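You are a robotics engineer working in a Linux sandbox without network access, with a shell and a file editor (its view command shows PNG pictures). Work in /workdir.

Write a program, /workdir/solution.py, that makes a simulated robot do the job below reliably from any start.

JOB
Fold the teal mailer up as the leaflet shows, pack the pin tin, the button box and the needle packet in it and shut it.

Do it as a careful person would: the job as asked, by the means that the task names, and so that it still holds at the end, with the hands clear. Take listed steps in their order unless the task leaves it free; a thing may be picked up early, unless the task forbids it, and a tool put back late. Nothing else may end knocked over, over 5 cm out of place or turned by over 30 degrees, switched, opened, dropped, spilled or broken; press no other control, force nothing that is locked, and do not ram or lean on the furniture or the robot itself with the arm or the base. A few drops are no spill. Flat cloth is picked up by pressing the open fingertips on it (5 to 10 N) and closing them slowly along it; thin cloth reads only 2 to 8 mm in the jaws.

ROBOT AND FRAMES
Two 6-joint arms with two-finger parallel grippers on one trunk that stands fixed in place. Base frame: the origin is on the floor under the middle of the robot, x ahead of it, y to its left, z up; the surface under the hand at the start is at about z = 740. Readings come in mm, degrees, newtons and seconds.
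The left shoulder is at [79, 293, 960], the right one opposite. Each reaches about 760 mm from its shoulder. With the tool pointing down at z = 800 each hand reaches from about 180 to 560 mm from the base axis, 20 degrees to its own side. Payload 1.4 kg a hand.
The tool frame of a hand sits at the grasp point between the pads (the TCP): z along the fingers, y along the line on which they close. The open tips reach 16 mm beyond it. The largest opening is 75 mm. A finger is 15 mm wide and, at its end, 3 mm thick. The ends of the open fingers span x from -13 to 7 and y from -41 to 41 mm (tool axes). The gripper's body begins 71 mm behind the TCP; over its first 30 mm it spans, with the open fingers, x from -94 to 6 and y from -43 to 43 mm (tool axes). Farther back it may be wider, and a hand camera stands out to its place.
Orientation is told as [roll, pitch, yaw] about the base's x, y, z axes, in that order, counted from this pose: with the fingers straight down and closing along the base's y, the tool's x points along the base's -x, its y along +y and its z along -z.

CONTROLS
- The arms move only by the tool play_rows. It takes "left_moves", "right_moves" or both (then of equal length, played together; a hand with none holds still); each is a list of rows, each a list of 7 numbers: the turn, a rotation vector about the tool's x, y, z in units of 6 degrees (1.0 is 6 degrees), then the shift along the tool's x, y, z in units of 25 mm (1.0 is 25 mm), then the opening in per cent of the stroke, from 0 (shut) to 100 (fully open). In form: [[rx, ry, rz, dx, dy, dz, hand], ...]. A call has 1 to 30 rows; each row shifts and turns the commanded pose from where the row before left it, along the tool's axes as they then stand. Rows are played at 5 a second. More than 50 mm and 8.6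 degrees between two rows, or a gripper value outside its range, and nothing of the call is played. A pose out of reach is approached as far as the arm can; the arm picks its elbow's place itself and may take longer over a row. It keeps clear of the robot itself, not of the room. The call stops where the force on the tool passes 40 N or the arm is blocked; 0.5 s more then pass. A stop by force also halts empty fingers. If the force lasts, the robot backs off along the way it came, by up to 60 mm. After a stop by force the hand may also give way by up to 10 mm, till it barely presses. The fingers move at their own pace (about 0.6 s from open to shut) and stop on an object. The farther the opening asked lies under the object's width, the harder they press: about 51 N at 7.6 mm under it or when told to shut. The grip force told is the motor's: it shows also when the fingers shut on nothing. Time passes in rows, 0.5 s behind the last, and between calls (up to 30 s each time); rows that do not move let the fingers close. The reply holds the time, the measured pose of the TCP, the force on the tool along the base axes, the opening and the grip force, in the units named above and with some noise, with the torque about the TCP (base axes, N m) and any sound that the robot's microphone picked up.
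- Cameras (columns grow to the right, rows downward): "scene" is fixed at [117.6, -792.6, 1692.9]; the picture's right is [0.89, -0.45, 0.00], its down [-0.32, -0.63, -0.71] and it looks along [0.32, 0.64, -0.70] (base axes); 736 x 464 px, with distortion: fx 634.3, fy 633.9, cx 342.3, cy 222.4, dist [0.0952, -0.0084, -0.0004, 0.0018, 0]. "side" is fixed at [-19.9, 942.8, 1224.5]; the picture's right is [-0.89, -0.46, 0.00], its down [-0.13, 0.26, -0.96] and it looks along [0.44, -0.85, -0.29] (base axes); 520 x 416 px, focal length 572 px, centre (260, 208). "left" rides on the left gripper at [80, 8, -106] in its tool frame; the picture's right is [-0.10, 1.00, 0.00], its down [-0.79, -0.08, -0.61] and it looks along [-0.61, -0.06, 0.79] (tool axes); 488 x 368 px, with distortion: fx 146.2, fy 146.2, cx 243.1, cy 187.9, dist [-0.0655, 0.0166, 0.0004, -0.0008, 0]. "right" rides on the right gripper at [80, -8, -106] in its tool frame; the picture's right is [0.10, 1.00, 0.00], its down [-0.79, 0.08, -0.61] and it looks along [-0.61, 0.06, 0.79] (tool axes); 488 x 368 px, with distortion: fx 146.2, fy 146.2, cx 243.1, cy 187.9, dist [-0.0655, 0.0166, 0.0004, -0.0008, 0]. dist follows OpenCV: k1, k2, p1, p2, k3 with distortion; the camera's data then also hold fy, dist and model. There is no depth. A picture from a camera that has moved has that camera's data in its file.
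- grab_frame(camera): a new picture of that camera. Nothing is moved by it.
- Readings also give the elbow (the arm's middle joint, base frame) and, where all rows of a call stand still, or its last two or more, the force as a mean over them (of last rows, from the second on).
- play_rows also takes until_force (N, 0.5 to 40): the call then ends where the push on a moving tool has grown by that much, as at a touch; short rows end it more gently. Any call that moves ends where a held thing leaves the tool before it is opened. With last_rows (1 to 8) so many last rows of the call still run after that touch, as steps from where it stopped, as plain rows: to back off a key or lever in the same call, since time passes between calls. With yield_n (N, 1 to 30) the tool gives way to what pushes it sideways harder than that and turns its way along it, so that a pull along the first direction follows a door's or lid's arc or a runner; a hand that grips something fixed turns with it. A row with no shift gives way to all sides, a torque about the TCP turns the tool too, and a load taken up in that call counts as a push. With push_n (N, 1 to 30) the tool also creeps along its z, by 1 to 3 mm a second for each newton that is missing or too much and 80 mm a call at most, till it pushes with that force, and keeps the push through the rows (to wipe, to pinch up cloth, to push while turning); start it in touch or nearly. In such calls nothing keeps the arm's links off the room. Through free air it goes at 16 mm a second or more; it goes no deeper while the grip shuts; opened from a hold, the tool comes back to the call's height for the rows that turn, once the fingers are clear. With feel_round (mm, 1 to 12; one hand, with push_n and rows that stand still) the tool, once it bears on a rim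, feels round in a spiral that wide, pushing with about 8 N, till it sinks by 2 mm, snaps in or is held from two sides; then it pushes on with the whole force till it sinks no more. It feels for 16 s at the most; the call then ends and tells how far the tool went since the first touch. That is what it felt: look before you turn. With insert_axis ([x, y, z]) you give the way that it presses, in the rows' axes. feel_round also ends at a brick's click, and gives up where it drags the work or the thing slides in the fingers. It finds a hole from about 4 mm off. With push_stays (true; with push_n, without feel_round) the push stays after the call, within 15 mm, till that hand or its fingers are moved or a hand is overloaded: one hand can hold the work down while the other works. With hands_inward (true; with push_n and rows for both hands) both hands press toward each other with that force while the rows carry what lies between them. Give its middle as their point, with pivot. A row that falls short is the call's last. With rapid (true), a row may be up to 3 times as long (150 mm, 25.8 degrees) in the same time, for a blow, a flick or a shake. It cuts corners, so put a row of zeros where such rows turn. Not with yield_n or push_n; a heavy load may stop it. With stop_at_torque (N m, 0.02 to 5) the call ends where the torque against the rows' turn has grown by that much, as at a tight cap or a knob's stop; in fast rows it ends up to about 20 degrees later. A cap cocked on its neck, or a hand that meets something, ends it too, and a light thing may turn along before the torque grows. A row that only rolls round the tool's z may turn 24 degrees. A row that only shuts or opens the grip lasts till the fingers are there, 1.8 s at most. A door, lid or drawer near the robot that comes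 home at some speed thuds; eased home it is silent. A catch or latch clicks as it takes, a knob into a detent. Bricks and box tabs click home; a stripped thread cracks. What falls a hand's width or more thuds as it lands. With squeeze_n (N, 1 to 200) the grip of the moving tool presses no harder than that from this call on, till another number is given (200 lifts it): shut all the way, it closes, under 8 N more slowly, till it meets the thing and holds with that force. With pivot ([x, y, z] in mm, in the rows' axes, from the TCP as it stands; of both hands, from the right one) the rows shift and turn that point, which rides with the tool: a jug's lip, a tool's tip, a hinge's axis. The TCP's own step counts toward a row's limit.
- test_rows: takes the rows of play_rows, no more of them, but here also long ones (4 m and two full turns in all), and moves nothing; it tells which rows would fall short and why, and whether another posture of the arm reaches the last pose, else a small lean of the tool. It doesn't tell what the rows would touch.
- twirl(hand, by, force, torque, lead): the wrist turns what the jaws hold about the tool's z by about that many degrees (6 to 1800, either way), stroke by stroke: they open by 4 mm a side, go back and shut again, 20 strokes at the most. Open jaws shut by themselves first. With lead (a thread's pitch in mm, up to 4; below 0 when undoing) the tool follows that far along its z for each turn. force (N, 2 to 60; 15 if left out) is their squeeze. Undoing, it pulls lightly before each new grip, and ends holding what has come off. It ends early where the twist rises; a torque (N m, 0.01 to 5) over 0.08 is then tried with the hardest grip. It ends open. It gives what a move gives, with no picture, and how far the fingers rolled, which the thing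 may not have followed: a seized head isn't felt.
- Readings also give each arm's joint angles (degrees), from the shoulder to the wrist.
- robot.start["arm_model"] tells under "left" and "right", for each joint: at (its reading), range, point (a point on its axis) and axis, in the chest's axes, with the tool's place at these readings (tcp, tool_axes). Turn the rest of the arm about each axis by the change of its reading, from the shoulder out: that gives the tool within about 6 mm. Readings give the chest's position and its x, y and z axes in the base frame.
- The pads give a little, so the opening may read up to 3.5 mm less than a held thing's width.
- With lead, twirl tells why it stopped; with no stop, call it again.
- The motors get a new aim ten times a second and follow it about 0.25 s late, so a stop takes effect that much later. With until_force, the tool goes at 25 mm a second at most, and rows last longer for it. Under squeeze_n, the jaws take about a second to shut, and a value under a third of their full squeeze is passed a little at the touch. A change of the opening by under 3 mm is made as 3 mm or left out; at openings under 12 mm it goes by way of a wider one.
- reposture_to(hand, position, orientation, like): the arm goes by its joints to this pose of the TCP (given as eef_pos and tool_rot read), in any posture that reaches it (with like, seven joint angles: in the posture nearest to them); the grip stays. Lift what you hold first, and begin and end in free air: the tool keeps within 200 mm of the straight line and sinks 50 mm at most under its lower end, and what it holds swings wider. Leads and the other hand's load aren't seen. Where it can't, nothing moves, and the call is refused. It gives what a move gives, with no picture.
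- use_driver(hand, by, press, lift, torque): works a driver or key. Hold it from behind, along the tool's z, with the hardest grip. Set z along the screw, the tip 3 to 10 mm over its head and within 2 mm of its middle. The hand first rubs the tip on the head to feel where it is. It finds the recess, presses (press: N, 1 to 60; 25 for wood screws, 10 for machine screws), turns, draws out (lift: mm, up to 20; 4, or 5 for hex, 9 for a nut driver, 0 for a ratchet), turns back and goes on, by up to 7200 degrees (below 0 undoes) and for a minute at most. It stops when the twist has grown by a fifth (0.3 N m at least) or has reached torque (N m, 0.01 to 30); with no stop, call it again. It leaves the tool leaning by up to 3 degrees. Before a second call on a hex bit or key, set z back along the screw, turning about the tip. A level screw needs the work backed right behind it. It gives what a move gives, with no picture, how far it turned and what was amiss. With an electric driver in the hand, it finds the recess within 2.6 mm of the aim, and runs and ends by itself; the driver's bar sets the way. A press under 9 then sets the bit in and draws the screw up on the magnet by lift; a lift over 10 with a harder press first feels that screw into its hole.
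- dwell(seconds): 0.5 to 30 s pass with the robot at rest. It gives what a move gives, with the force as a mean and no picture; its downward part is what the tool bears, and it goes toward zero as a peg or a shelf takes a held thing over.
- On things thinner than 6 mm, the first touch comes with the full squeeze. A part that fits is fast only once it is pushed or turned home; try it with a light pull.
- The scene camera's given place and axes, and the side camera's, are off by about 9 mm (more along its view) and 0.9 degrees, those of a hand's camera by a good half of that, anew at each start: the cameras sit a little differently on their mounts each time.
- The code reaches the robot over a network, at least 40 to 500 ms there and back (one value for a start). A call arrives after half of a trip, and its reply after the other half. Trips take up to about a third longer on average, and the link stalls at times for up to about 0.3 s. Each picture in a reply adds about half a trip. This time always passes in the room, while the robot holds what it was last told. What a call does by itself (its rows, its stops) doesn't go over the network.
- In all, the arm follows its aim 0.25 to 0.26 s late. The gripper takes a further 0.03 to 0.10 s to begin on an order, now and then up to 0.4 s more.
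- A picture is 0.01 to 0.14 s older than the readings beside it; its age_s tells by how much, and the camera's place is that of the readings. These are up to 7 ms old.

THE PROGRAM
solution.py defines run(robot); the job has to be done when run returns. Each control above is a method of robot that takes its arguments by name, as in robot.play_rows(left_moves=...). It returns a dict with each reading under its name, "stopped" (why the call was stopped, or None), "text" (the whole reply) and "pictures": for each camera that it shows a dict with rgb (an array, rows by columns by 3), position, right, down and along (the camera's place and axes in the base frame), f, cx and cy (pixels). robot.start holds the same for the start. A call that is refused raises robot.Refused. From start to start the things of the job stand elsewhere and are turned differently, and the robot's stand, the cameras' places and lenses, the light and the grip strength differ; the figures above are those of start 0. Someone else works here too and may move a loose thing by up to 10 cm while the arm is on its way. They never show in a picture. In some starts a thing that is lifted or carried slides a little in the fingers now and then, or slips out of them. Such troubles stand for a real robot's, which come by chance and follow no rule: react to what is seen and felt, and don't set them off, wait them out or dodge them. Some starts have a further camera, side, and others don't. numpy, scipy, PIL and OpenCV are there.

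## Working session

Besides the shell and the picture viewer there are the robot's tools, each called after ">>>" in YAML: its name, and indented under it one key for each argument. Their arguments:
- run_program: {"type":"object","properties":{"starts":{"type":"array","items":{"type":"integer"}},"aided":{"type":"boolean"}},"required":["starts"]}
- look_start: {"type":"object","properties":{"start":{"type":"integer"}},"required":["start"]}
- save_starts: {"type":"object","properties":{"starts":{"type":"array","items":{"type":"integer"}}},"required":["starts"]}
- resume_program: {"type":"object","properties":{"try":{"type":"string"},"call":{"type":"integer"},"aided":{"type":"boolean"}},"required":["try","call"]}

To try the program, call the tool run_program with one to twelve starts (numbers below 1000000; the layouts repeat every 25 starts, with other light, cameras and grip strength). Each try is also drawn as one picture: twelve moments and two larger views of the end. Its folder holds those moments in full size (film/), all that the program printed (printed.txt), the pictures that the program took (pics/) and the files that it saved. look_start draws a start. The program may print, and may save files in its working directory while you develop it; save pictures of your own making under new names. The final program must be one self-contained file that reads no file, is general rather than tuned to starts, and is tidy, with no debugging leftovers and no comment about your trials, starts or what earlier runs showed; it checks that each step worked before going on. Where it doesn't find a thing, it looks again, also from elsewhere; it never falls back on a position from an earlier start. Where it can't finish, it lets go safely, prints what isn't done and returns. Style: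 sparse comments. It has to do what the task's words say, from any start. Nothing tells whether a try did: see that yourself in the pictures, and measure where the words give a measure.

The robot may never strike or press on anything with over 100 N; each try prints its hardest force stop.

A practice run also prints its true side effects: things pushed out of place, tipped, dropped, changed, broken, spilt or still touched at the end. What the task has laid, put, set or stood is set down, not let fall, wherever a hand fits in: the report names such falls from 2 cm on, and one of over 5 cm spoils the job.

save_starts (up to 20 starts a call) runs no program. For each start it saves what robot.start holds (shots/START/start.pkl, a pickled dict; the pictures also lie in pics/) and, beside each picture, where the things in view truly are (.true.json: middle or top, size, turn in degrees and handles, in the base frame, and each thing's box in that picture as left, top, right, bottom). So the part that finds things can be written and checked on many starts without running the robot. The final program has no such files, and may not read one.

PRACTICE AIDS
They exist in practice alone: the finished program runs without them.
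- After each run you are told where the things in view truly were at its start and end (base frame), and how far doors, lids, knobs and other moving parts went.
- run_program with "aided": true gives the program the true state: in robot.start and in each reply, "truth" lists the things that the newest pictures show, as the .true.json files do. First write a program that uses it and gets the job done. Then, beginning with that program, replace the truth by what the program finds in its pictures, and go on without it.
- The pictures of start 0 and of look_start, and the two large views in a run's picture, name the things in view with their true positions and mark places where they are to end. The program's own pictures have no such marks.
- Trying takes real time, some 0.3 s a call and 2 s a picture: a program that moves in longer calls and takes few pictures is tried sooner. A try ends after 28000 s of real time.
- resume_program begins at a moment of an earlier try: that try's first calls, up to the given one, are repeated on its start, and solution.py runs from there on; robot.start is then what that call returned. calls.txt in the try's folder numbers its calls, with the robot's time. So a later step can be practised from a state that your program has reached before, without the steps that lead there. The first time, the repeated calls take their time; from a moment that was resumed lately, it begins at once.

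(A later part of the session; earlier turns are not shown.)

```bash
cd /workdir && cat src/f_poses.py src/g_bench.py
```

```text
# ---------------------------------------------------------------- hand poses in the mailer's frame

WALL, LID, TUCK = 55.0, 89.8, 48.7
LID_REACH = 67.0  # from the lid's crease to the fingertips that hold it
CORNER = np.array([7.0, 0.0, 16.0])


def across_crease(origin, outward, out, height, leaning, sideways=0, at=TIP):
    """Pose in the upright plane across a long crease, with the wrist leaning outward."""
    c, s = cos_sin(leaning)
    return tool(origin + outward * out + Z * height, -Z * c - outward * s, X, np.zeros(3)) @ turn(-Y * sideways) @ pose(-at)


def behind(out, height, leaning):
    return across_crease(46.5 * Y, Y, out, height, leaning, 10, CORNER)


def before(out, height, leaning):
    return across_crease(25 * X - 46.5 * Y, -Y, out, height, leaning)


def tuck_lift_path(overlap):
    """A fingertip that bears on the tuck's edge takes it up by friction."""
    path = [behind(WALL + LID + TUCK + 3 - overlap, height, 0) for height in (-4.5, -1.5)]
    for rise, leaning in ((8, 8), (18, 22), (30, 35), (45, 45), (60, 48), (75, 48)):
        (out, height), angle = chain_end([WALL, LID, TUCK - overlap], rise * np.array([0.48, 0.39, 0.13]))
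        path.append(behind(out + 3, height - 1.5, leaning))
    return path


def lid_grip(back, slope, reach=LID_REACH):
    return behind(*chain_end([WALL, reach], [back, slope - back])[0], 90 - slope)


def lid_push(back):
    """The held lid drives the back wall; a slight pull keeps the two from buckling while they are in line."""
    c, s = cos_sin(back)
    slope = np.interp(back, [5, 40, 100, 135], [27, 37, 62, 75])
    return lid_grip(back, slope, LID_REACH + 2 * (back < 90)), np.array([0, -s, c])


def front_grip(angle, reach=30):
    return before(*np.multiply(reach, cos_sin(angle)), 90 - angle)


def front_push(angle):
    c, s = cos_sin(angle)
    return before(44 * c + 3 * s, 44 * s - 3 * c, 52), np.array([0, s, c])


def wall_grip(side):
    return tool([26 * side, -46.5, 35], lean(50 * side, 0), side * X)


def ear_push(wall, side, angle):
    """Shut fingers that touch an ear's outer face, and the way they push."""
    def late(first, last):
        return np.interp(angle, [60, 120], [first, last])

    name = (wall + " ear", side)
    frame = MAILER.frame(creased(FLAT, {wall: 90 if wall == "front" else late(88, 78), name: angle}), name)
    if wall == "front":
        T = tool(apply(frame, [105 * side, -46.5 - late(20, 16), 0]), lean(52 * side, late(0, 12)), side * X)
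    else:  # low on the ear, or its foot jams on the floor; slim side toward the lid's wing
        tip = apply(frame, [(108 if angle < 80 else 105) * side, 46.5 + late(11, 16), 0])
        T = tool(tip, lean(32 * side, late(10, -8)), 0.15 * Y - side * X)
    points = apply(inv(frame) @ T, finger_points(0, range(0, 66, 2), 2))
    outline = PANELS[name][3].astype(np.float32)
    depth = max(z for x, y, z in points if cv2.pointPolygonTest(outline, (x, y), False) >= 0)
    return pose(-frame[:3, 2] * (depth + CARD / 2)) @ T, frame[:3, 2]


def back_ear_grip(side, back):
    point = apply(turn(X * (back - 90)), [0, -24, 24]) + [75 * side, 46.5, 0]
    return tool(point, apply(turn(X * (back - 84) / 2), lean(10 * side, 0)), Y)


def beside(side, out, y, height, leaning, opening=0, finger=1):
    """Pose over a side flap with the upper (1) or the lower (-1) finger's tip at a point."""
    c, s = np.multiply(finger * (opening / 2 + 1.5), cos_sin(leaning))
    return tool([side * (out + c), y, height - s], lean(side * leaning, 0), Y)


def side_path(side):
    """Poses and openings: the upper finger rolls the inner wall in while the lower one raises the outer."""
    path = []
    for outer, roll, leaning, opening in ((12, 6, 52, 0), (30, 14, 55, 0), (45, 20, 56, 10), (60, 28, 58, 35),
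                                          (75, 36, 58, 50), (88, 45, 58, 52)):
        (out, height), angle = chain_end([55.1, 6.8, 33], [outer, roll / 2, roll / 2])
        c, s = cos_sin(angle)
        y = np.interp(outer, [12, 60], [-10, 18])
        path.append((beside(side, 78.3 + out + 3 * s, y, height - 3 * c, leaning, opening), opening))
    for height, leaning, opening in ((40, 45, 52), (38, 30, 50), (36, 15, 46), (34, 0, 40), (30, 0, 34), (26, 0, 28)):
        path.append((beside(side, 80, 18, height, leaning, opening, -1), opening))
    return path


def lid_frame(back, lid):
    return MAILER.frame(creased(FLAT, {"back": back, "lid": lid}), "lid") @ pose(101.5 * Y)


def wing_grip(side, back, lid, angle):
    outward = apply(turn(-side * Y * angle), side * X)
    c, s = cos_sin(20)
    return lid_frame(back, lid) @ tool([67 * side, 50, 0] + 29 * outward, -Y * c - outward * s, -outward)


def tuck_grip(side, back, lid, angle):
    c, s = cos_sin(33)
    return lid_frame(back, lid) @ pose(LID * Y, X * angle) @ tool([12 * side, 28, 0], -Y * c - side * X * s, side * X)


def wedge(side, lift, tilt, opening):
    """Pose with one fingertip on the lid's top, which stands at `lift`, and the other before the tuck."""
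    (c, s), (c_side, s_side) = cos_sin(lift + tilt), cos_sin(30)
    point = apply(lid_frame(90, 90 - lift), [10, LID - 26, -CARD / 2]) - np.array([0, s, c]) * opening / 2
    return tool(point, np.array([-side * s_side, c * c_side, -s * c_side]), side * X)


def wedge_opening(tilt, tuck):
    """The opening at which the second finger bends the tuck to this angle."""
    (c, s), (c_tuck, s_tuck) = cos_sin(tilt), cos_sin(180 - tuck - tilt)
    return (1.5 + (26 * c - 1.5 * s) * s_tuck) / c_tuck + 26 * s + 1.5 * c


def item_grip(yaw, leaning):
    """Pose in an item's frame; at yaw 0 and 180 the fingers close across its width."""
    return turn(Z * yaw) @ tool([0, 0, 3 + 7 * abs(cos_sin(leaning)[1]) - Item.HEIGHT / 2], lean(leaning, 0), X)


def packed_pose(item, height=0):
    """An item over its place on the floor, tilted so that the hand leans away from the near wall."""
    tilt = 10 * np.sign(item.place[1])
    return pose([*item.place, height + (CARD + item.HEIGHT + item.width * abs(cos_sin(tilt)[1])) / 2], X * tilt)


# ---------------------------------------------------------------- the work place

class Bench(Rig):
    """Knows where the mailer and the items are, and moves them about the table."""

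    def __init__(self, robot):
        super().__init__(robot)
        self.box = self.seen_by = None
        self.expected = {}
        self.sightings, self.rests = [], 0
        self.items = [Item("pin tin", "red", 56, 34, (-29, -15)), Item("button box", "yellow", 52, 34, (30, -15)),
                      Item("needle packet", "blue", 62, 26, (0, 23))]

    @property
    def frame(self):
        return placement(self.box)

    def angle(self, name):
        return self.box[SLOT[name]]

    def loose_points(self, without=None):
        return np.vstack([np.zeros(3)] + [item.points(item.state) for item in self.items
                                          if item.state is not None and not item.packed and item is not without])

    def things(self, without=None):
        states = [] if self.box is None else [self.box, creased(self.box, self.expected)]
        return cKDTree(np.vstack([self.loose_points(without)] + [MAILER.cloud(state) for state in states]))

    def work(self, arm, poses, *arguments, **options):
        """Moves through poses that are given in the mailer's frame."""
        self.move(arm, self.frame @ np.array(poses), *arguments, **options)

    def approach(self, arm, poses, step=12):
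        self.work(arm, poses, step=step)
        arm.true_up()

    def sight_blank(self, view):
        """Measures the flat blank in a picture and refines the calibration with it."""
        spread = np.r_[30, 30, 20, 10, 4, 4, np.zeros(len(SLOT))]
        for known in (self.box, None):
            rough = find_blank(view) if known is None else climb(MAILER, known, {0: 16, 1: 16, 3: 4}, [view])[1]
            if rough is None:
                return False
            fit = Fit(MAILER, rough, spread, [view], reaches=(14, 9, 6, 4, 3, 2, 2))
            if fit.matched > 90 and fit.quality > 0.8:
                break
        else:
            return False
        if self.sightings and self.sightings[-1][2] == self.rests:
            practised = sum(seen.arm is view.arm for seen, *_ in self.sightings) > 3
            self.rests += np.hypot(*(fit.state - self.box)[:2]) > (15 if practised else 70)
        self.sightings.append((view, fit, self.rests))
        self.box = calibrate(self.arms, self.sightings)
        self.settle()
        return True

    def survey(self):
        """Finds the blank, calibrates both arms on it and maps the table."""
        views = []
        for arm in self.arms:
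            self.travel(arm, self.home_pose(arm), 75)
        for arm in self.arms[::-1]:
            views.append(self.picture(arm))
            self.sight_blank(views[-1])
        for arm in self.arms[::-1]:
            if self.box is None:
                any(map(self.sight_blank, self.glances(arm, around([400, -100, TABLE], 200), 380, arm.aim)))
        if self.box is None:
            raise Setback("the mailer is not to be seen")
        self.middle, self.far = np.clip(self.box[1], -200, 0), np.maximum(self.far, self.box[0] + 170)
        for arm in self.arms[::-1]:
            self.go_home(arm.other)
            for T in self.tour(arm, apply(self.frame, 35 * Y), 330, 5) + [self.home_pose(arm)]:
                self.travel(arm, T)
                views.append(self.picture(arm))
                self.sight_blank(views[-1])
            arm.tip_in_camera = find_fingertips(arm, [view for view in views if view.arm is arm])
        self.box = calibrate(self.arms, self.sightings)
        self.settle()
        for view in views:
            view.camera = view.camera_with(view.arm.errors)
        self.near, self.far, self.left_end, self.right_end = find_table(views, self.box)
        self.middle = min(self.left_end - 300, 0)
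        for item in self.items:
            item.state = find_item(item, views, self.free_top())

    def free_top(self):
        x, y = GRID[..., 0], GRID[..., 1]
        return (x > self.near - 20) & (x < self.far + 30) & (y > self.right_end + 20) & (y < self.left_end + 20)

    def expect(self, angles):
        """Notes how creases should stand after the work that follows."""
        self.expected, self.seen_by = self.expected | angles, None

    def measure(self, views):
        """The mailer's state in these pictures, or None."""
        hoped = creased(self.box, self.expected)
        spread = creased(np.r_[10, 10, 0, 5, 0, 0, np.full(len(SLOT), 1.5)],
                         {"back": 6, "lid": 6} | {name: 4 if name in FLAPS else 12 for name in self.expected})
        steps = {0: 8, 1: 8, 3: 4} | {SLOT[name]: 12 for name in self.expected if name not in FLAPS}
        starts = [self.box + share * (hoped - self.box) for share in (1, 0.7, 0.35, 0)[:4 if len(steps) > 3 else 1]]
        if len(views) > 1:
            starts += [hoped + np.pad([x, y], (0, len(hoped) - 2)) for x in (-70, 0, 70) for y in (-70, 0, 70)]
        tries = [climb(MAILER, start, steps, views, (3, 1, 0.5)[len(views) == 1:], 12) for start in starts]
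        best = max(score for score, _ in tries)
        state = next(state for score, state in tries if score > best - 0.005 * abs(best) - 1)
        for reaches in ((9, 6, 4, 3), (3, 2, 2)):
            fit = Fit(MAILER, state, spread, views, reaches=reaches)
            state = fit.state
            for name in set(FLAPS) & set(self.expected):
                state = scan(state, name, self.expected[name], views)
        return state if fit.matched > 50 and fit.quality > 0.75 else None

    def look(self, arm, like=None):
        """Measures the mailer's place and creases, from further viewpoints if one doesn't do."""
        def edge_on(eye):
            return -0.6 * np.mean([abs(unit(eye - middle) @ normal) for middle, normal in planes] or 0)

        if self.seen_by is arm:
            return
        hoped, views = creased(self.box, self.expected), []
        outline, flaps = MAILER.points(hoped), [name for name in self.expected if name in FLAPS]
        planes = [(outline[MAILER.part == SLOT[name] - 5].mean(0), MAILER.frame(hoped, name)[:3, 2]) for name in flaps]
        doubtful = np.isin(MAILER.part + 5, [SLOT[name] for name in flaps])
        points = np.r_[outline[::12], outline[doubtful][::2], MAILER.points(self.box)[doubtful][::2]]
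        for view in self.glances(arm, points, 260, arm.aim if like is None else self.frame @ like, merit=edge_on):
            views.append(view)
            state = self.measure(views)
            if state is not None:
                for holder in self.arms:
                    if holder.hold is not None:
                        holder.hold = inv(placement(state)) @ self.frame @ holder.hold
                self.box, self.expected, self.seen_by = state, {}, arm
                return
        raise Setback("the mailer does not look as it should")

    def box_margins(self, cloud, frame, loose):
        points = apply(frame, cloud)
        return np.r_[np.min(self.table_margins(points), 1), loose.query(points, distance_upper_bound=80)[0].min(),
                     frame[0, 3] - self.near - 35] + 5

    def best_place(self, plans, yaw):
        """A place for the mailer with room for plans of (arm, poses, opening, the other hand's pose)."""
        loose, cloud = cKDTree(self.loose_points()), apply(inv(self.frame), MAILER.points(self.box)[::3])
        here = np.r_[self.box[:2], yaw + wrap(self.box[3] - yaw)]

        def crowding(place):
            frame = placement(flat_state(*place))
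            margins = [self.box_margins(cloud, frame, loose)]
            for arm, poses, opening, other in plans:
                other = arm.other.spheres(self.home_pose(arm.other) if other is None else frame @ other, 3)
                margins += [self.margins(arm, frame @ T, opening, other, loose) for T in poses]
            worst = np.min(margins[1:], 0)
            return np.logaddexp.reduce(-np.r_[margins[0], worst, 22] / 7) + ((place[2] - yaw) / 25) ** 2

        start = np.array([max(390, self.near + 60), self.middle, yaw])
        found = minimize(lambda place: crowding(place) + 0.3 * np.sum(((place - here)[:2] / 100) ** 2), start,
                         method="Nelder-Mead", options={"initial_simplex": start + np.r_[[[0, 0, 0]], np.diag([40, 40, 10])],
                                                        "maxfev": 90, "xatol": 3, "fatol": 0.02})
        return found.x, crowding(here) - crowding(found.x)

    def confined(self, place):
        """The nearest place at which the flat blank keeps clear of everything."""
        points = MAILER.points(flat_state(*place))
        y = place[1] + max(min(0, self.loose_points()[1:, 1].min(initial=self.left_end) - 20 - points[:, 1].max()),
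                           self.right_end + 15 - points[:, 1].min())
        ahead = (np.interp(points[:, 1] + y - place[1], GRID[0, :, 1], self.far) - points[:, 0]).min() - 15
        return np.array([place[0] + min(ahead, max(0, 100 - points[:, 0].min(), self.near + 45 - place[0])), y, place[2]])

    def resting_on(self, arm, point):
        """Shut fingers on a point of the blank, leaning as far as the reach asks."""
        toward = (apply(arm.mirror, SHOULDER) - point) * [1, 1, 0]
        leaning = np.interp(np.linalg.norm(toward), [400, 700], [8, 45])
        c, s = cos_sin(leaning)
        return tool(point, -Z * c - unit(toward) * s, toward, CORNER)

    def plan_slide(self, goal):
        """Each fingertip's track for one stroke toward a place, and where that leaves the blank."""
        here = np.r_[self.box[:2], goal[2] + wrap(self.box[3] - goal[2])]
        inside = np.vstack(MAILER.filling)
        inside = inside[cKDTree(MAILER.local[:, :3]).query(inside)[0] > 15] + Z * CARD / 2
        loose, best = cKDTree(self.loose_points()), None
        for most in (70, 45, 25):
            end = here + (goal - here) * min(1, most / (abs(goal - here)[2] + 1e-6))
            places = [here] + [self.confined(here + t * (end - here)) for t in np.linspace(0, 1, 9)[1:]]
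            tracks = np.array([apply(placement(flat_state(*place)), inside) for place in places]).swapaxes(0, 1)
            tracks = tracks[(tracks[..., 0].min(1) > self.near + 18) & (tracks[..., 1].max(1) < self.left_end - 18)]
            pairs = tracks[self.random.integers(len(tracks), size=(600, 2))]
            pairs = pairs[(pairs[:, 0, :, 1] - pairs[:, 1, :, 1]).min(1) > 40]
            levers = np.linalg.norm(pairs[:, 0, 0] - pairs[:, 1, 0], axis=1)
            for pair, lever in list(zip(pairs[levers > 130], levers[levers > 130]))[:80]:
                hands = [[self.resting_on(arm, point) for arm, point in zip(self.arms, points)] for points in zip(*pair[:, ::4])]
                room = min(self.margins(arm, T, 0, arm.other.spheres(other, 0), loose).min()
                           for both in hands for arm, T, other in zip(self.arms, both, both[::-1]))
                score = min(room, 25) + min(lever, 240) / 12 + 0.4 * np.min([T[2, 2] for both in hands for T in both]) * -50
                if room > 12 and (best is None or score > best[0]):
                    best = score, pair, places[-1]
            if best:
                break
        else:
            raise Setback("no way to slide the blank")
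        return dict(zip(self.arms, best[1])), best[2]

    def slide_blank(self, goal):
        """One stroke toward a place, with a fingertip of each hand pressed on the blank."""
        def over(i, height):
            return {arm: raised(self.resting_on(arm, tracks[arm][i]), height) for arm in self.arms}

        def pressing(i):
            ways = {arm: unit(np.gradient(tracks[arm], axis=0)[i] + 1e-6 * X) * (i > 0) for arm in self.arms}
            return {arm: arm.loaded(T, 9 * (0.55 * ways[arm] - Z) + extra[arm], CORNER) for arm, T in over(i, 0).items()}

        tracks, end = self.plan_slide(goal)
        extra = {arm: np.zeros(3) for arm in self.arms}
        for arm, T in over(0, 60).items():
            if self.clearance(arm, [T], 0, self.things()) < 25:
                self.go_home(arm.other)
            self.travel(arm, T, 0)
        self.move_both([over(0, 8)], rest=0)
        self.move_both([over(0, -2)], step=4)
        for stage in ([0], [0], [1, 2], [3, 4], [5, 6], [7, 8], [8]):
            self.move_both([pressing(i) for i in stage], step=12, rest=0)
            for arm in self.arms:
                lag = (tracks[arm][stage[-1]] - apply(arm.pose, CORNER)) * [1, 1, 0] * (stage[-1] > 0)
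                extra[arm] = np.clip(extra[arm] + 0.15 * lag + 0.7 * (arm.force[2] - 10) * Z, -12, 7)
        self.move_both([{arm: raised(arm.pose, height) for arm in self.arms} for height in (1, 10)], step=8, rest=0)
        self.move_both([over(8, 70)])
        self.box, self.rests = flat_state(*end), self.rests + 1

    def find_blank_again(self, arm):
        self.go_home(arm.other)
        if not any(map(self.sight_blank, self.glances(arm, MAILER.points(self.box)[::9], 300, arm.aim))):
            raise Setback("the blank is not to be seen")

    def pin_floor(self, arm, T, force):
        self.travel(arm, self.frame @ raised(T, 70), 0)
        self.approach(arm, raised(T, 8), 20)
        self.work(arm, raised(T, -3), step=5)
        arm.hold, self.seen_by = inv(self.frame) @ arm.pose, None
        self.move(arm, arm.loaded(arm.pose, -force * Z, CORNER), step=6)

    def unpin(self, arm):
        self.work(arm, arm.hold, step=6, rest=0)
        self.work(arm, raised(arm.hold, 130))
        arm.hold = None

    def grip_card(self, arm):
        self.jaws(arm, 0, rest=4)
        self.check_grip(arm)

    def check_grip(self, arm):
        if not 1 < arm.width < 4.5:
            raise Setback("the fingers do not hold the card")

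    def take_wall(self, arm):
        T = wall_grip(arm.side)
        self.go_home(arm.other)
        self.look(arm, T)
        T = turn(X * (90 - self.angle("front")) / 2, -46.5 * Y) @ T
        self.travel(arm, self.frame @ raised(T, 90), 30)
        self.approach(arm, T)
        self.grip_card(arm)
        arm.hold = T
        self.bear_down(arm)

    def bear_down(self, arm):
        self.move(arm, arm.loaded(self.frame @ arm.hold, -8 * Z), step=6)
        self.seen_by = None

    def let_go(self, arm):
        T, arm.hold, self.seen_by = arm.hold, None, None
        self.work(arm, T, step=6, rest=0)
        self.jaws(arm, 30)
        self.work(arm, [raised(T, 30), pose([70 * arm.side, 0, 80]) @ T])
        self.go_home(arm)

    def carry(self, arm, place):
        """Slides the mailer by the wall that this hand holds."""
        self.go_home(arm.other)
        goal = np.r_[flat_state(*place)[:6], self.box[6:]]
        self.work(arm, arm.hold, step=6, rest=0)
        self.move(arm, [blend(self.frame, placement(goal), t) @ arm.hold for t in np.linspace(0.1, 1, 10)], step=12)
        self.box = goal
        self.bear_down(arm)
        self.check_grip(arm)

    def arrange(self, holder, plans, yaw):
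        place, gain = self.best_place(plans + [(holder, [holder.hold], 3, None)], yaw)
        if gain > 0.4:
            self.carry(holder, place)

    def prepare(self, arm, poses, opening, yaw=90):
        """Has the other hand hold the mailer where this one has room for these poses, and looks at it."""
        holder = arm.other
        if arm.hold is not None:
            grip = wall_grip(holder.side)
            self.arrange(arm, [(holder, [grip, raised(grip, 90)], 30, None)], 90)
            self.let_go(arm)
        if holder.hold is None:
            self.take_wall(holder)
        self.arrange(holder, [(arm, poses, opening, holder.hold)], yaw)
        self.look(arm, poses[0])

    def push(self, arm, legs, force, at=TIP):
        """Follows legs of (pose, direction) and adapts the force. Returns how far the point `at` fell short."""
        legs = [[(self.frame @ T, self.frame[:3, :3] @ way) for T, way in leg] for leg in legs]
        for count, leg in enumerate(legs + 3 * [legs[-1][-1:]], 1):
            self.move(arm, [arm.loaded(T, force * way, at) for T, way in leg], step=8, rest=0)
            T, way = leg[-1]
            lag, give = (apply(T - arm.pose, at)) @ way, apply(arm.loaded(T, way, at) - T, at) @ way
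            force = np.clip(force + 0.8 * lag / give, 0, 25)
            if count >= len(legs) and lag < 1:
                break
        return lag
```

```bash
cd /workdir && cat dev.py; cat see.py remeasure.py | head -80; nproc; df -h /workdir | tail -1; du -sh runs
```

```text
import sys,pickle,time,copy,traceback,glob,os; sys.path.insert(0,'/workdir')
import main
from main import *
np.set_printoptions(precision=1,suppress=True,linewidth=220)
LOG=open('log.txt','w'); TRACE=open('trace.txt','w'); MOVES=[]
def log(*a,**k): print(*a,file=LOG,flush=True,**k)
main.print=lambda *a:log('!!',*a)
def f0(v): return ','.join(f'{x:.0f}' for x in v)
TNAME={'front wall':'front','back wall':'back','lid':'lid','tuck flap':'tuck'}
for n,s in(('left',-1),('right',1)):
    for a,b in(('front ear','front ear'),('back ear','back ear'),('outer wall','outer wall'),('wall top','wall top'),('inner wall','inner wall'),('lid wing','wing')): TNAME[f'{n} {a}']=(b,s)
def short(k): return k if isinstance(k,str) else k[0][0]+k[0].split()[-1][:3]+'-+'[k[1]>0]
class Spy:
    def __init__(s,robot,g): s.robot=robot; s.g=g
    def __getattr__(s,k):
        f=getattr(s.robot,k)
        if k in('play_rows','dwell'): s.g.calls+=1
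        return f
    def grab_frame(s,**k):
        s.g.calls+=1; r=s.robot.grab_frame(**k); s.g.spy({'t':s.g.t,**r}); return r
class Dev(Job):
    def __init__(s,robot):
        s.calls=0; s.truth=flat_state(0,0,0); s.titems={}; s.pics=[]; s.tilt=0; s.age=np.zeros(22); s.aided='truth' in robot.start; s.fmax=0
        super().__init__(Spy(robot,s)); s.note(robot.start)
    def note(s,r):
        s.spy(r)
        if r.get('stopped') or 'out of reach' in r['text']: log('   STOP',s.calls,[l[:260] for l in r['text'].split('\n') if 'reach' in l or 'stop' in l or 'short' in l],'qL',f0(np.delete(r['left_joint angles'],2)),'qR',f0(np.delete(r['right_joint angles'],2)))
        for l in r['text'].split('\n'):
            if 'heard' in l: log('   ',s.calls,l[:80])
        s.fmax=max(s.fmax,*[np.linalg.norm(r[h+'_contact_force']) for h in('left','right')])
        super().note(r)
        if s.box is not None: s.trace()
        return r
    def trace(s):
        fr=[f.name+':'+str(f.lineno) for f in traceback.extract_stack() if f.filename.endswith('main.py') and f.name not in('play','move','work','note','jaws','move_both','wait','approach')][-1]
        out=f'{s.calls} {fr}'; B=inv(s.frame); last=s.__dict__.setdefault('last',{})
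        for a in s.arms:
            p=apply(B@a.pose,TIP); k=last.get(a.name)
            if k is None or np.linalg.norm(k[:3]-p)>1 or abs(k[3]-a.width)>.6:
                out+=f" {a.name[0]} {f0(p)} d{f0(p-apply(B@a.aim,TIP))} F{f0(B[:3,:3]@a.reply[a.name+'_contact_force'])} w{a.width:.1f}"; last[a.name]=np.r_[p,a.width]
        if s.aided:
            old=last.setdefault('truth',s.truth.copy())
            for k,i in SLOT.items():
                if abs(s.truth[i]-old[i])>2: out+=f' {short(k)}={s.truth[i]:.0f}'; old[i]=s.truth[i]
            if np.abs(s.truth-old)[:4].max()>1 or abs(s.tilt-last.get('tilt',0))>1: old[:4]=s.truth[:4]; last['tilt']=s.tilt; out+=' box'+f0([*apply(B,s.truth[:3])[:2],wrap(s.truth[3]-s.box[3]),s.tilt])
        print(out,file=TRACE,flush=True)
    def spy(s,r):
        for t in r.get('truth',[]):
            if t['name']=='teal mailer': s.truth[[0,1,3]]=*t['centre'][:2],t['yaw']; s.tilt=t['tilt']; s.age[0]=r['t']
            elif t['name'][12:] in TNAME: k=SLOT[TNAME[t['name'][12:]]]; s.truth[k]=t['now']; s.age[k]=r['t']
            elif 'teal' not in t['name']: s.titems[t['name']]=(*t['centre'],t.get('yaw'),t.get('tilt'))
    @property
    def t(s): return s.left.reply['t']
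    def picture(s,arm):
        v=super().picture(arm); r={k:x for k,x in arm.reply.items() if k not in('truth','text','pictures')}
        s.pics.append(dict(h=arm.name,r=r,p=v.lens,errors=arm.errors.copy(),truth=s.truth.copy(),age=s.t-s.age,items=dict(s.titems),box=None if s.box is None else s.box.copy(),expected=dict(s.expected),call=s.calls)); return v
    def place(s):
        e=wrap(s.box-s.truth)[[0,1,3]]
        return f0(s.box[[0,1,3]])+(' err %.1f,%.1f,%.1f'%tuple(e) if s.aided else '')
    def look(s,arm,like=None):
        if s.seen_by is arm: return
        n=len(s.pics); old=s.box.copy(); exp=dict(s.expected)
        try: super().look(arm,like)
        finally:
            out=[]
            for k,i in SLOT.items():
                fresh=s.aided and s.t-s.age[i]<1
                if k in exp or abs(s.box[i]-old[i])>5 or (fresh and abs(s.box[i]-s.truth[i])>6): out.append(f'{short(k)} {s.box[i]:.0f}'+(f'/{s.truth[i]:.0f}' if fresh else ''))
            log(f'  look {arm.name[0]} #{n}'+'+'*(len(s.pics)-n-1),s.place(),f'mv {np.hypot(*(s.box-old)[:2]):.0f}',*out)
    def find_blank_again(s,arm): super().find_blank_again(arm); log('  blank',s.place())
    def carry(s,arm,place): log('  carry',arm.name[0],f0(place)); super().carry(arm,place)
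    def push(s,*a): lag=super().push(*a); log(f'  push lag {lag:.1f}'); return lag
    def check_grip(s,arm):
        if not 1<arm.width<4.5: log('  width',arm.width)
        super().check_grip(arm)
    def titem(s,item):
        t=[v for k,v in s.titems.items() if item.name in k]
        return t[0] if t else None
    def ierr(s,item):
        t=s.titem(item)
        if item.state is None: return 'none'
        return f0(item.state[[0,1,3]])+(' err %.1f,%.1f,%.0f z%.0f tilt%.0f'%(item.state[0]-t[0],item.state[1]-t[1],wrap(item.state[3]-t[3],180),t[2],t[4] or 0) if t else '')
    def pick(s,item,grip):
        try: super().pick(item,grip)
        finally: log('  pick',item.name[:3],s.ierr(item),'w',s.left.width)
    def locate(s,item):
        try: super().locate(item)
        finally: log('  locate',item.name[:3],s.ierr(item),'in box',f0(apply(inv(s.frame),item.state[:3])) if item.state is not None else '')
    def survey(s):
        super().survey(); log('  survey',s.place(),'table',f0([s.near,np.median(s.far),s.left_end,s.right_end]),*[s.ierr(i) for i in s.items],sep=' | ')
    def dump(s):
        pickle.dump(dict(pics=s.pics,mount={a.name:a.mount for a in s.arms},errors={a.name:a.errors for a in s.arms}),open('pics.pkl','wb'))
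    def attempt(s,name,step,*args):
        s.save(); log(f'[{s.index}] {name} t={s.t:.0f} call={s.calls} F{s.fmax:.0f}'); s.fmax=0; s.index+=1
        if s.index>s.until: raise KeyboardInterrupt
        return super().attempt(name,step,*args)
    def withdraw(s):
        s.fails+=1
        if s.fails>s.patience: raise KeyboardInterrupt
        super().withdraw()
    def save(s):
        d={k:v for k,v in s.__dict__.items() if k not in('robot','pics','until','patience','fails')}
        if s.index>5: d['sightings']=[]
        if s.index>0:
            keep=[a.reply for a in s.arms]
            for a in s.arms: a.reply={k:x for k,x in a.reply.items() if k!='pictures'}
            ev=[(v,v.evidence,v.rgb,v.yellowness) for v,*_ in s.sightings]
            for v,*_ in ev: v.evidence=v.rgb=v.yellowness=None
            pickle.dump(d,open(f'state{s.index:02d}.pkl','wb'))
            for v,a,b,c in ev: v.evidence,v.rgb,v.yellowness=a,b,c
            for a,r in zip(s.arms,keep): a.reply=r
    def steps(s): return super().steps()[s.index:]
def dev_run(robot,resume=None,until=99,patience=99,cls=None):
    cls=cls or Dev
    if resume:
        g=cls.__new__(cls); d=glob.glob(f'/workdir/runs/{resume[0]}*')[0]
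        g.__dict__.update(pickle.load(open(f'{d}/state{resume[1]:02d}.pkl','rb'))); g.robot=Spy(robot,g); g.pics=[]; [a.__dict__.setdefault(k,np.zeros(6)) for a in g.arms for k in('lead','trim')]
    else: g=cls(robot); g.index=0
    g.until,g.patience,g.fails=until,patience,0
    try: g.carry_out()
    except KeyboardInterrupt: log('cut at',g.t,g.calls)
    except Exception: log(traceback.format_exc())
    g.dump()
from off import *
# see.py run idx... : picture, overlay of truth (yellow)
A,V=load(sys.argv[1]); ims=[]
for i in map(int,sys.argv[2:]):
    v=V[i]; v.camera=v.camera_with(v.info['errors']); t=v.info['truth'].copy()
    ims+=[cv2.resize(np.uint8(v.rgb),None,fx=1.3,fy=1.3,interpolation=cv2.INTER_CUBIC)]
    print(i,v.info['h'],f0(apply(inv(placement(v.info['box'])),v.camera[:3,3])))
sheet(ims,'see.png',cols=2)
from off import *
def remeasure(run,idx,upd={},show=True):
    A,V=load(run); g=Job.__new__(Job); out=[]
    for i in idx:
        ii=i if isinstance(i,tuple) else (i,)
        for j in ii: V[j].camera=V[j].camera_with(V[j].info['errors'])
        v=V[ii[0]]; g.box=v.info['box'].copy(); g.expected=v.info['expected']|upd; t0=time.time(); s=g.measure([V[j] for j in ii]); t=V[ii[-1]].info['truth']
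        if s is None: print(i,'none'); continue
        print(i,v.info['h'][0],'err',wrap(s-t)[[0,1,3]],*[f"{short(k)} {s[j]:.0f}/{t[j]:.0f}{'?' if v.info['age'][j]>1 else ''}" for k,j in SLOT.items() if k in g.expected or k in('back','lid')],f'{time.time()-t0:.1f}s'); out.append((v,s))
    return out
if __name__=='__main__': remeasure(sys.argv[1],[eval(a) for a in sys.argv[2:]])
2
/dev/vda        252G  2.8G   79G   4% /
1.2G	runs
```

```bash
cd /workdir && ls runs | tail -8; cat runs/065*/log.txt | sed 's/  */ /g' | cut -c1-220; cat runs/065*/printed.txt | tail -30 | cut -c1-250; ls runs/065*
```

```text
061_start0
062_start1
062_start21
062_start8
062_start9
063_start0
064_start0
065_start0
[7] fold the right front ear t=408 call=171 F31
 carry l 430,-56,90
 look r #0 436,-56,90 err -0.4,0.1,0.3 mv 5 fear- 4/-13
 push lag -0.8
 look r #1 435,-56,90 err -0.0,-0.5,-0.3 mv 1 front 86/89 fear- 91/91
[8] fold the right back ear t=463 call=191 F13
 push lag 0.5
 look r #2 435,-56,90 err -0.1,-0.6,-0.2 mv 0 back 76/76 bear- 89/89
[9] fold the left back ear t=494 call=202 F13
 look r #3 434,-56,90 err -2.2,-1.1,0.1 mv 1
 carry r 462,-122,83
 look l #4 459,-123,83 err -1.1,-2.3,-0.3 mv 3 lid -38/-42
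 push lag 0.5
 look l #5 460,-123,83 err 0.3,-1.8,-0.4 mv 2 back 73/75 bear+ 93/88
[10] fold the left front ear t=566 call=230 F13
 carry r 427,-96,95
 look l #6 427,-94,95 err -0.3,-1.7,0.2 mv 2
 push lag 0.1
 look l #7 424,-95,96 err -1.8,-2.8,-0.4 mv 3 front 84/88 fear+ 96/95
[11] roll and lock the left side wall t=610 call=247 F11
 carry r 380,-142,92
 look l #8 386,-142,92 err -1.1,-0.3,-0.1 mv 6
 look l #9 382,-143,91 err -1.5,-1.8,0.8 mv 3 back 83/84 bear+ 93/86
 STOP 271 ['stopped in row 6 (left hand): the held thing left the tool; the commanded pose is now the measured one'] qL 45,66,49,66,86,47 qR 2,42,100,41,38,-84
 271 heard: click
 look l #10 387,-144,92 err -0.3,-1.5,-0.3 mv 5 front 84/88 back 87/88 owal+ 88 wtop+ 100 iwal+ 94/98
[12] roll and lock the right side wall t=680 call=280 F21
 look l #11 387,-142,92 err -1.0,-2.0,-0.3 mv 3 wtop+ 97/81 iwal+ 91/98
 carry l 390,-41,93
 look r #12 395,-38,92 err 1.5,-1.4,-0.0 mv 6 wtop+ 97/81 iwal+ 91/98
 STOP 304 ['stopped in row 5 (right hand): the held thing left the tool; the commanded pose is now the measured one'] qL 26,44,100,8,44,-48 qR 26,44,93,45,87,29
 306 heard: click
 look r #13 398,-35,92 err 3.8,2.4,0.2 mv 4 front 90/89 back 87/89 wtop+ 97/81 iwal+ 91/98 owal- 87 wtop- 72 iwal- 64/87
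[13] place the mailer for packing t=750 call=314 F20
[14] pack the pin tin t=761 call=318 F2
 look l #14 398,-39,93 err 0.8,-1.5,-0.2 mv 5 wtop+ 97/81 iwal+ 91/98 wtop- 72/92 iwal- 64/87
 pick pin 527,181,-11 err 2.0,-0.7,-0 z748 tilt0 w 33.2
 locate pin 412,-67,-89 err -5.3,-1.5,0 z751 tilt0 in box -28,-13,6
[15] pack the button box t=794 call=334 F4
 look l #17 400,-40,93 err -1.6,-2.4,-0.4 mv 3 wtop+ 97/81 wtop- 72/92 iwal- 64/87
 pick but 347,196,-1 err 1.1,-0.5,0 z748 tilt0 w 32.9
 locate but 422,-47,92 err 5.3,-41.3,-1 z751 tilt0 in box -8,-22,6
[16] pack the needle packet t=834 call=352 F5
 look l #21 405,-40,92 err 2.5,-2.4,0.4 mv 5 wtop+ 97/81 wtop- 72/92 iwal- 64/87
 pick nee 419,195,1 err 1.9,0.8,0 z748 tilt0 w 25.1
 locate nee 394,-44,-90 err 6.8,-5.4,-3 z751 tilt0 in box -3,12,6
[17] fold the right wing t=870 call=369 F17
 look l #25 406,-40,93 err 2.8,-2.0,0.9 mv 1 wtop+ 97/81 wtop- 72/92 iwal- 64/87
 carry l 406,-41,120
 look r #26 408,-40,120 err 1.0,0.1,0.2 mv 2 wtop+ 98/81 iwal+ 91/98 wtop- 72/92 iwal- 64/87
 look r #27 409,-42,120 err 2.2,-1.5,-0.5 mv 2 lid -40 tuck -1/-7 wtop+ 98/81 iwal+ 91/98 wtop- 73/92 iwal- 64/87 wwin- 95
[18] fold the left wing t=925 call=391 F14
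 carry l 409,-40,90
 look r #28 414,-35,90 err 1.5,0.9,-0.5 mv 8 wtop+ 98/81 iwal+ 91/98 wtop- 72/92
 carry r 414,-35,60
 look l #29 413,-41,59 err 2.8,-3.0,0.1 mv 6 back 83/90 lid -32/-42 wtop- 72/92 iwal- 64/87
 look l #30 411,-40,59 err 0.9,-2.2,-0.1 mv 2 lid -42/-46 wwin+ 93/93 wtop- 73/92 iwal- 64/87
[19] fold the tuck t=1000 call=421 F12
 carry r 401,-38,106
 look l #31 399,-35,107 err 0.3,-1.5,-0.2 mv 3 wtop- 72/92 iwal- 64/87
 look l #32 398,-32,107 err -0.7,1.8,0.3 mv 3 lid -41 tuck 82 wtop+ 98/81 iwal+ 90/98 wtop- 72/92 iwal- 64/87
[20] shut the lid t=1051 call=438 F12
 look l #33 401,-35,105 err -0.4,-2.2,-0.3 mv 4 lid 118/91 tuck 88/89 wtop+ 97/81 iwal+ 90/98 wtop- 72/92
cut at 1101.5 456
calls.txt
film
film.png
log.txt
pics
pics.pkl
printed.txt
solution.py
state07.pkl
state08.pkl
state09.pkl
state10.pkl
state11.pkl
state12.pkl
state13.pkl
state14.pkl
state15.pkl
state16.pkl
state17.pkl
state18.pkl
state19.pkl
state20.pkl
trace.txt
```

```bash
cd /workdir && ./trc 065 255 368
```

```text
255 square_back_wall:1539 l 74,31,28 d-1,1,-1 F0,-0,1 w30.0
256 square_back_wall:1540 l 77,31,28 d2,1,-1 F-1,0,4 w4.3 r -27,-47,33 d8,-5,10 F-0,-0,10 w2.7 bear+=86 box1,1,-1,0
257 square_back_wall:1544 l 80,24,24 d5,11,4 F-2,3,6 w4.1 back=84
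258 square_back_wall:1546 l 73,26,27 d-2,2,2 F-2,-1,-1 w26.2
259 square_back_wall:1547 l 73,22,116 d-2,-1,1 F0,0,-1 w26.2
260 travel:799 l -18,47,210 d-2,-1,3 F1,1,-1 w26.2
262 travel:799 l 212,-12,63 d1,3,-2 F0,-3,-1 w0.0 r -26,-50,33 d9,-4,10 F0,0,9 w2.7
263 fold_side:1559 l 212,-15,64 d1,-0,-1 F0,1,1 w0.0 r -26,-54,75 d-1,-3,0 F0,-0,-1 w2.7 front=65 box-1,-9,0,24
264 fold_side:1560 l 178,-13,3 d1,2,-2 F3,3,0 w0.0 r -29,-54,74 d-4,-3,-1 F-2,0,-1 w2.7 box-5,-9,0,22
265 fold_side:1561 l 174,-9,18 d2,1,-1 F2,-1,-0 w0.0 r -27,-53,36 d-3,-2,1 F-3,1,3 w2.7 front=88 back=82 owal+=10 wtop+=8 iwal+=8 box-3,-4,1,1
266 bear_down:1258 r -29,-53,33 d6,-6,9 F-3,2,11 w2.7
267 fold_side:1563 l 72,20,65 d0,2,1 F4,2,2 w50.5 bear+=92 owal+=91 wtop+=18 iwal+=12
268 fold_side:1564 l 64,18,31 d-1,-0,5 F-1,-2,3 w28.4 wtop+=89 iwal+=54
269 lock_side:1575 l 70,17,20 d-5,-1,4 F-3,-2,2 w28.1 iwal+=69
270 lock_side:1576 l 73,19,21 d-2,1,5 F-1,0,2 w9.2 fear+=90 wtop+=69 iwal+=111 box-1,-4,1,0
271 lock_side:1577 l 73,19,18 d-2,1,10 F-0,-1,3 w8.6 r -27,-53,35 d7,-6,11 F-0,-0,3 w2.7 back=86 bear+=89 wtop+=82 iwal+=99
272 lock_side:1577 l 75,18,16 d0,0,8 F-2,-1,18 w8.6 r -27,-52,32 d7,-6,9 F-6,-1,15 w2.7
273 lock_side:1578 l 78,17,11 d3,-1,-1 F-2,-0,1 w24.6
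274 lock_side:1579 l 77,15,81 d2,-3,-1 F-0,-0,-1 w24.6
275 lock_side:1581 l 77,3,76 d3,-2,-1 F-2,-3,0 w0.0
276 lock_side:1582 l 77,4,57 d3,-1,-3 F2,2,-0 w0.0
277 lock_side:1583 l 78,4,52 d-7,0,12 F2,1,21 w0.0
278 lock_side:1584 l 76,3,127 d2,-2,0 F1,1,0 w0.0
279 travel:799 l 5,44,155 d-1,-1,0 F-2,-2,0 w0.0 r -26,-52,33 d8,-5,9 F-5,0,15 w2.7
281 let_go:1263 l 8,46,155 d-1,-2,-0 F-2,-0,0 w0.0 r -21,-50,36 d2,-4,1 F-0,0,-1 w2.7 box4,-1,0,0
282 let_go:1264 r -22,-49,37 d2,-3,2 F1,2,-0 w29.7
283 let_go:1265 r -91,-48,119 d2,-2,4 F1,1,-0 w29.7
284 travel:799 r -212,63,179 d4,-0,0 F0,-2,-0 w29.7
285 travel:799 l 24,60,170 d-0,-4,-0 F-2,-2,0 w0.0 r -216,63,179 d-0,-0,1 F2,0,-0 w29.7
287 travel:799 l 25,-50,125 d-1,-2,-0 F-0,0,1 w30.0 r -218,63,179 d-0,-0,1 F1,-0,-1 w29.7
288 take_wall:1252 l 27,-48,35 d1,-0,0 F-0,0,0 w30.0
289 grip_card:1239 l 25,-48,35 d-1,-0,-0 F1,2,0 w2.7 back=89 box2,-3,-1,1
290 bear_down:1258 l 26,-46,31 d-17,-8,17 F1,-2,12 w2.7
291 carry:1272 l 23,-49,38 d-3,-1,3 F-2,-2,-2 w2.7 box1,-5,0,1
292 carry:1273 l 130,-56,36 d2,-2,1 F-0,-2,-1 w2.7 box105,-10,0,1
293 bear_down:1258 l 29,-49,32 d-11,-9,13 F0,0,13 w2.7 r -318,75,180 d-0,-1,1 F-0,0,0 w29.7
294 travel:799 r -78,2,161 d1,-2,-3 F0,-1,1 w29.7
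296 travel:799 l 27,-43,32 d-11,-10,13 F1,0,13 w2.7 r -213,-15,65 d-1,0,-0 F-1,-1,0 w0.0
297 fold_side:1559 l 26,-46,76 d2,-4,1 F-2,-1,-1 w2.7 r -211,-15,63 d-0,-0,-2 F1,2,1 w0.0 box2,-1,1,0
298 fold_side:1560 r -176,-17,4 d1,-2,-1 F-1,-2,-1 w0.0
299 fold_side:1561 l 25,-43,35 d0,-1,0 F1,1,2 w2.7 r -176,-11,16 d-4,-1,-3 F-0,-2,-2 w0.0 owal-=12 wtop-=6 iwal-=5
300 bear_down:1258 l 27,-43,31 d-12,-9,13 F1,-1,11 w2.7 box1,1,0,1
301 fold_side:1563 r -73,17,62 d-1,-1,-3 F-3,-2,-1 w50.2 owal-=90 wtop-=23 iwal-=12
302 fold_side:1564 r -66,19,22 d-2,1,-4 F-1,1,4 w26.7 wtop-=99 iwal-=51
303 lock_side:1575 r -69,18,13 d6,-0,-3 F2,-0,2 w26.7 iwal-=59
304 lock_side:1576 l 25,-43,34 d-14,-10,16 F1,1,5 w2.7 r -74,19,13 d1,1,-3 F0,-1,1 w9.2 wtop-=70 iwal-=110
305 lock_side:1576 l 27,-43,32 d-12,-9,14 F1,1,8 w2.7 r -75,18,13 d-0,0,-3 F1,-2,3 w9.2
306 lock_side:1577 r -75,19,10 d0,1,2 F-0,1,13 w9.2 wtop-=81 iwal-=99
307 lock_side:1578 r -76,18,12 d-1,0,-0 F-1,1,-0 w25.1
308 lock_side:1579 r -75,15,83 d0,-3,1 F0,-0,-1 w25.1
309 lock_side:1581 r -74,3,75 d-0,-2,-2 F-1,1,1 w0.0
310 lock_side:1582 r -73,4,59 d1,-1,-1 F-1,0,1 w0.0
311 lock_side:1583 r -74,5,53 d7,3,7 F0,-0,20 w0.0 wtop-=92 iwal-=87
312 lock_side:1584 r -74,3,126 d-0,-2,-1 F1,-1,-1 w0.0
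313 travel:799 r 42,42,181 d3,1,-2 F1,-0,-2 w0.0
315 let_go:1263 l 20,-44,37 d-0,-4,2 F-1,-2,-1 w2.7 r 35,41,184 d-0,-3,2 F1,1,-2 w0.0 box-3,1,1,1
316 let_go:1264 l 20,-43,37 d-1,-3,2 F1,0,-1 w29.7
317 let_go:1265 l 93,-40,115 d3,-0,-0 F-1,0,-1 w29.7
318 travel:799 l 275,55,183 d-0,-2,4 F-0,-2,1 w29.7
319 travel:799 l 275,60,179 d-0,2,0 F0,-1,-0 w29.7 r -327,79,181 d-2,-2,3 F-1,-1,1 w0.0
320 travel:799 l -12,-10,199 d-1,2,-2 F2,1,0 w29.7 r -324,80,177 d0,-0,-2 F-0,0,0 w0.0
322 travel:799 l 219,-136,55 d4,2,-4 F0,-1,1 w51.6 r -318,83,177 d0,-0,-2 F1,1,-0 w0.0
324 pick:1352 l 214,-139,24 d0,1,-2 F1,1,0 w51.6
325 pick:1354 l 214,-140,4 d-1,-0,-0 F-0,0,0 w51.6
326 pick:1355 l 214,-140,4 d-0,-0,-0 F-1,-0,2 w33.2
327 put:1362 l 213,-143,86 d-1,-3,1 F0,-1,-1 w33.5
328 travel:799 l -32,-16,88 d-3,-0,-3 F-1,1,0 w33.5
329 put:1368 l -25,-16,70 d4,-1,-5 F0,0,0 w33.5
330 put:1370 l -30,-16,9 d-1,-1,-1 F1,-1,-0 w33.5
331 put:1371 l -30,-16,8 d-1,-1,-2 F-1,-1,3 w39.4 box1,-4,0,0
332 put:1372 l -32,-17,90 d-3,-2,-0 F1,-0,-1 w39.4
333 travel:799 l -49,5,119 d-3,-2,1 F0,0,-0 w39.4
335 travel:799 l -38,-1,211 d-2,1,1 F-0,-0,-0 w39.4
337 travel:799 l 240,45,63 d1,-1,4 F-1,-1,-0 w52.4 r -318,85,176 d0,-0,-2 F0,0,1 w0.0
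338 travel:799
340 pick:1352 l 240,42,27 d1,-0,1 F0,-0,1 w52.4
341 pick:1354 l 241,43,3 d2,0,-1 F-0,2,4 w52.4
342 pick:1355 l 242,42,4 d2,-0,-0 F1,2,0 w32.9
343 put:1362 l 239,42,86 d-0,-0,2 F0,-0,-1 w32.9
344 travel:799 l 29,-15,87 d-1,-0,-3 F0,0,-0 w32.9
345 put:1368 l 30,-13,72 d0,3,-3 F0,0,1 w32.9
346 put:1370 l 32,-14,7 d2,1,-4 F1,1,3 w32.9
347 put:1371 l 31,-17,8 d1,-2,-3 F1,2,4 w38.9
348 put:1372 l 31,-17,90 d1,-1,-0 F-0,-1,-1 w38.9
349 travel:799 l -33,2,131 d-2,0,-3 F1,-0,-0 w38.9
351 travel:799 l 93,-46,104 d1,0,-2 F-0,1,-0 w38.9
353 travel:799 l -22,19,157 d-0,3,-2 F-1,-2,-1 w38.9
355 travel:799 l 236,-22,63 d-0,1,3 F-1,0,-0 w44.0 r -318,88,176 d0,-1,-3 F-0,-0,-1 w0.0
357 pick:1352 l 237,-21,25 d2,3,-2 F0,1,-0 w44.0
358 pick:1354 l 235,-22,3 d0,1,-1 F0,0,1 w44.0
359 pick:1355 l 234,-23,3 d0,1,-1 F1,0,3 w25.1
360 put:1362 l 234,-26,85 d0,-3,1 F-0,-0,-1 w25.1
361 travel:799 l -2,22,87 d-2,-1,-2 F-0,0,-0 w25.1
362 put:1368 l 1,24,70 d1,1,-4 F-0,-1,1 w25.1
363 put:1370 l -1,24,19 d-1,0,9 F3,-0,17 w25.1
364 put:1371 l -2,23,22 d-2,-1,13 F-1,-2,2 w31.1
365 put:1372 l -2,22,91 d-2,-1,1 F-1,1,-2 w31.1
366 travel:799 l -22,13,135 d-2,-2,0 F-1,-0,0 w31.1
368 travel:799 l -52,8,136 d1,-3,0 F-0,0,1 w31.1
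```

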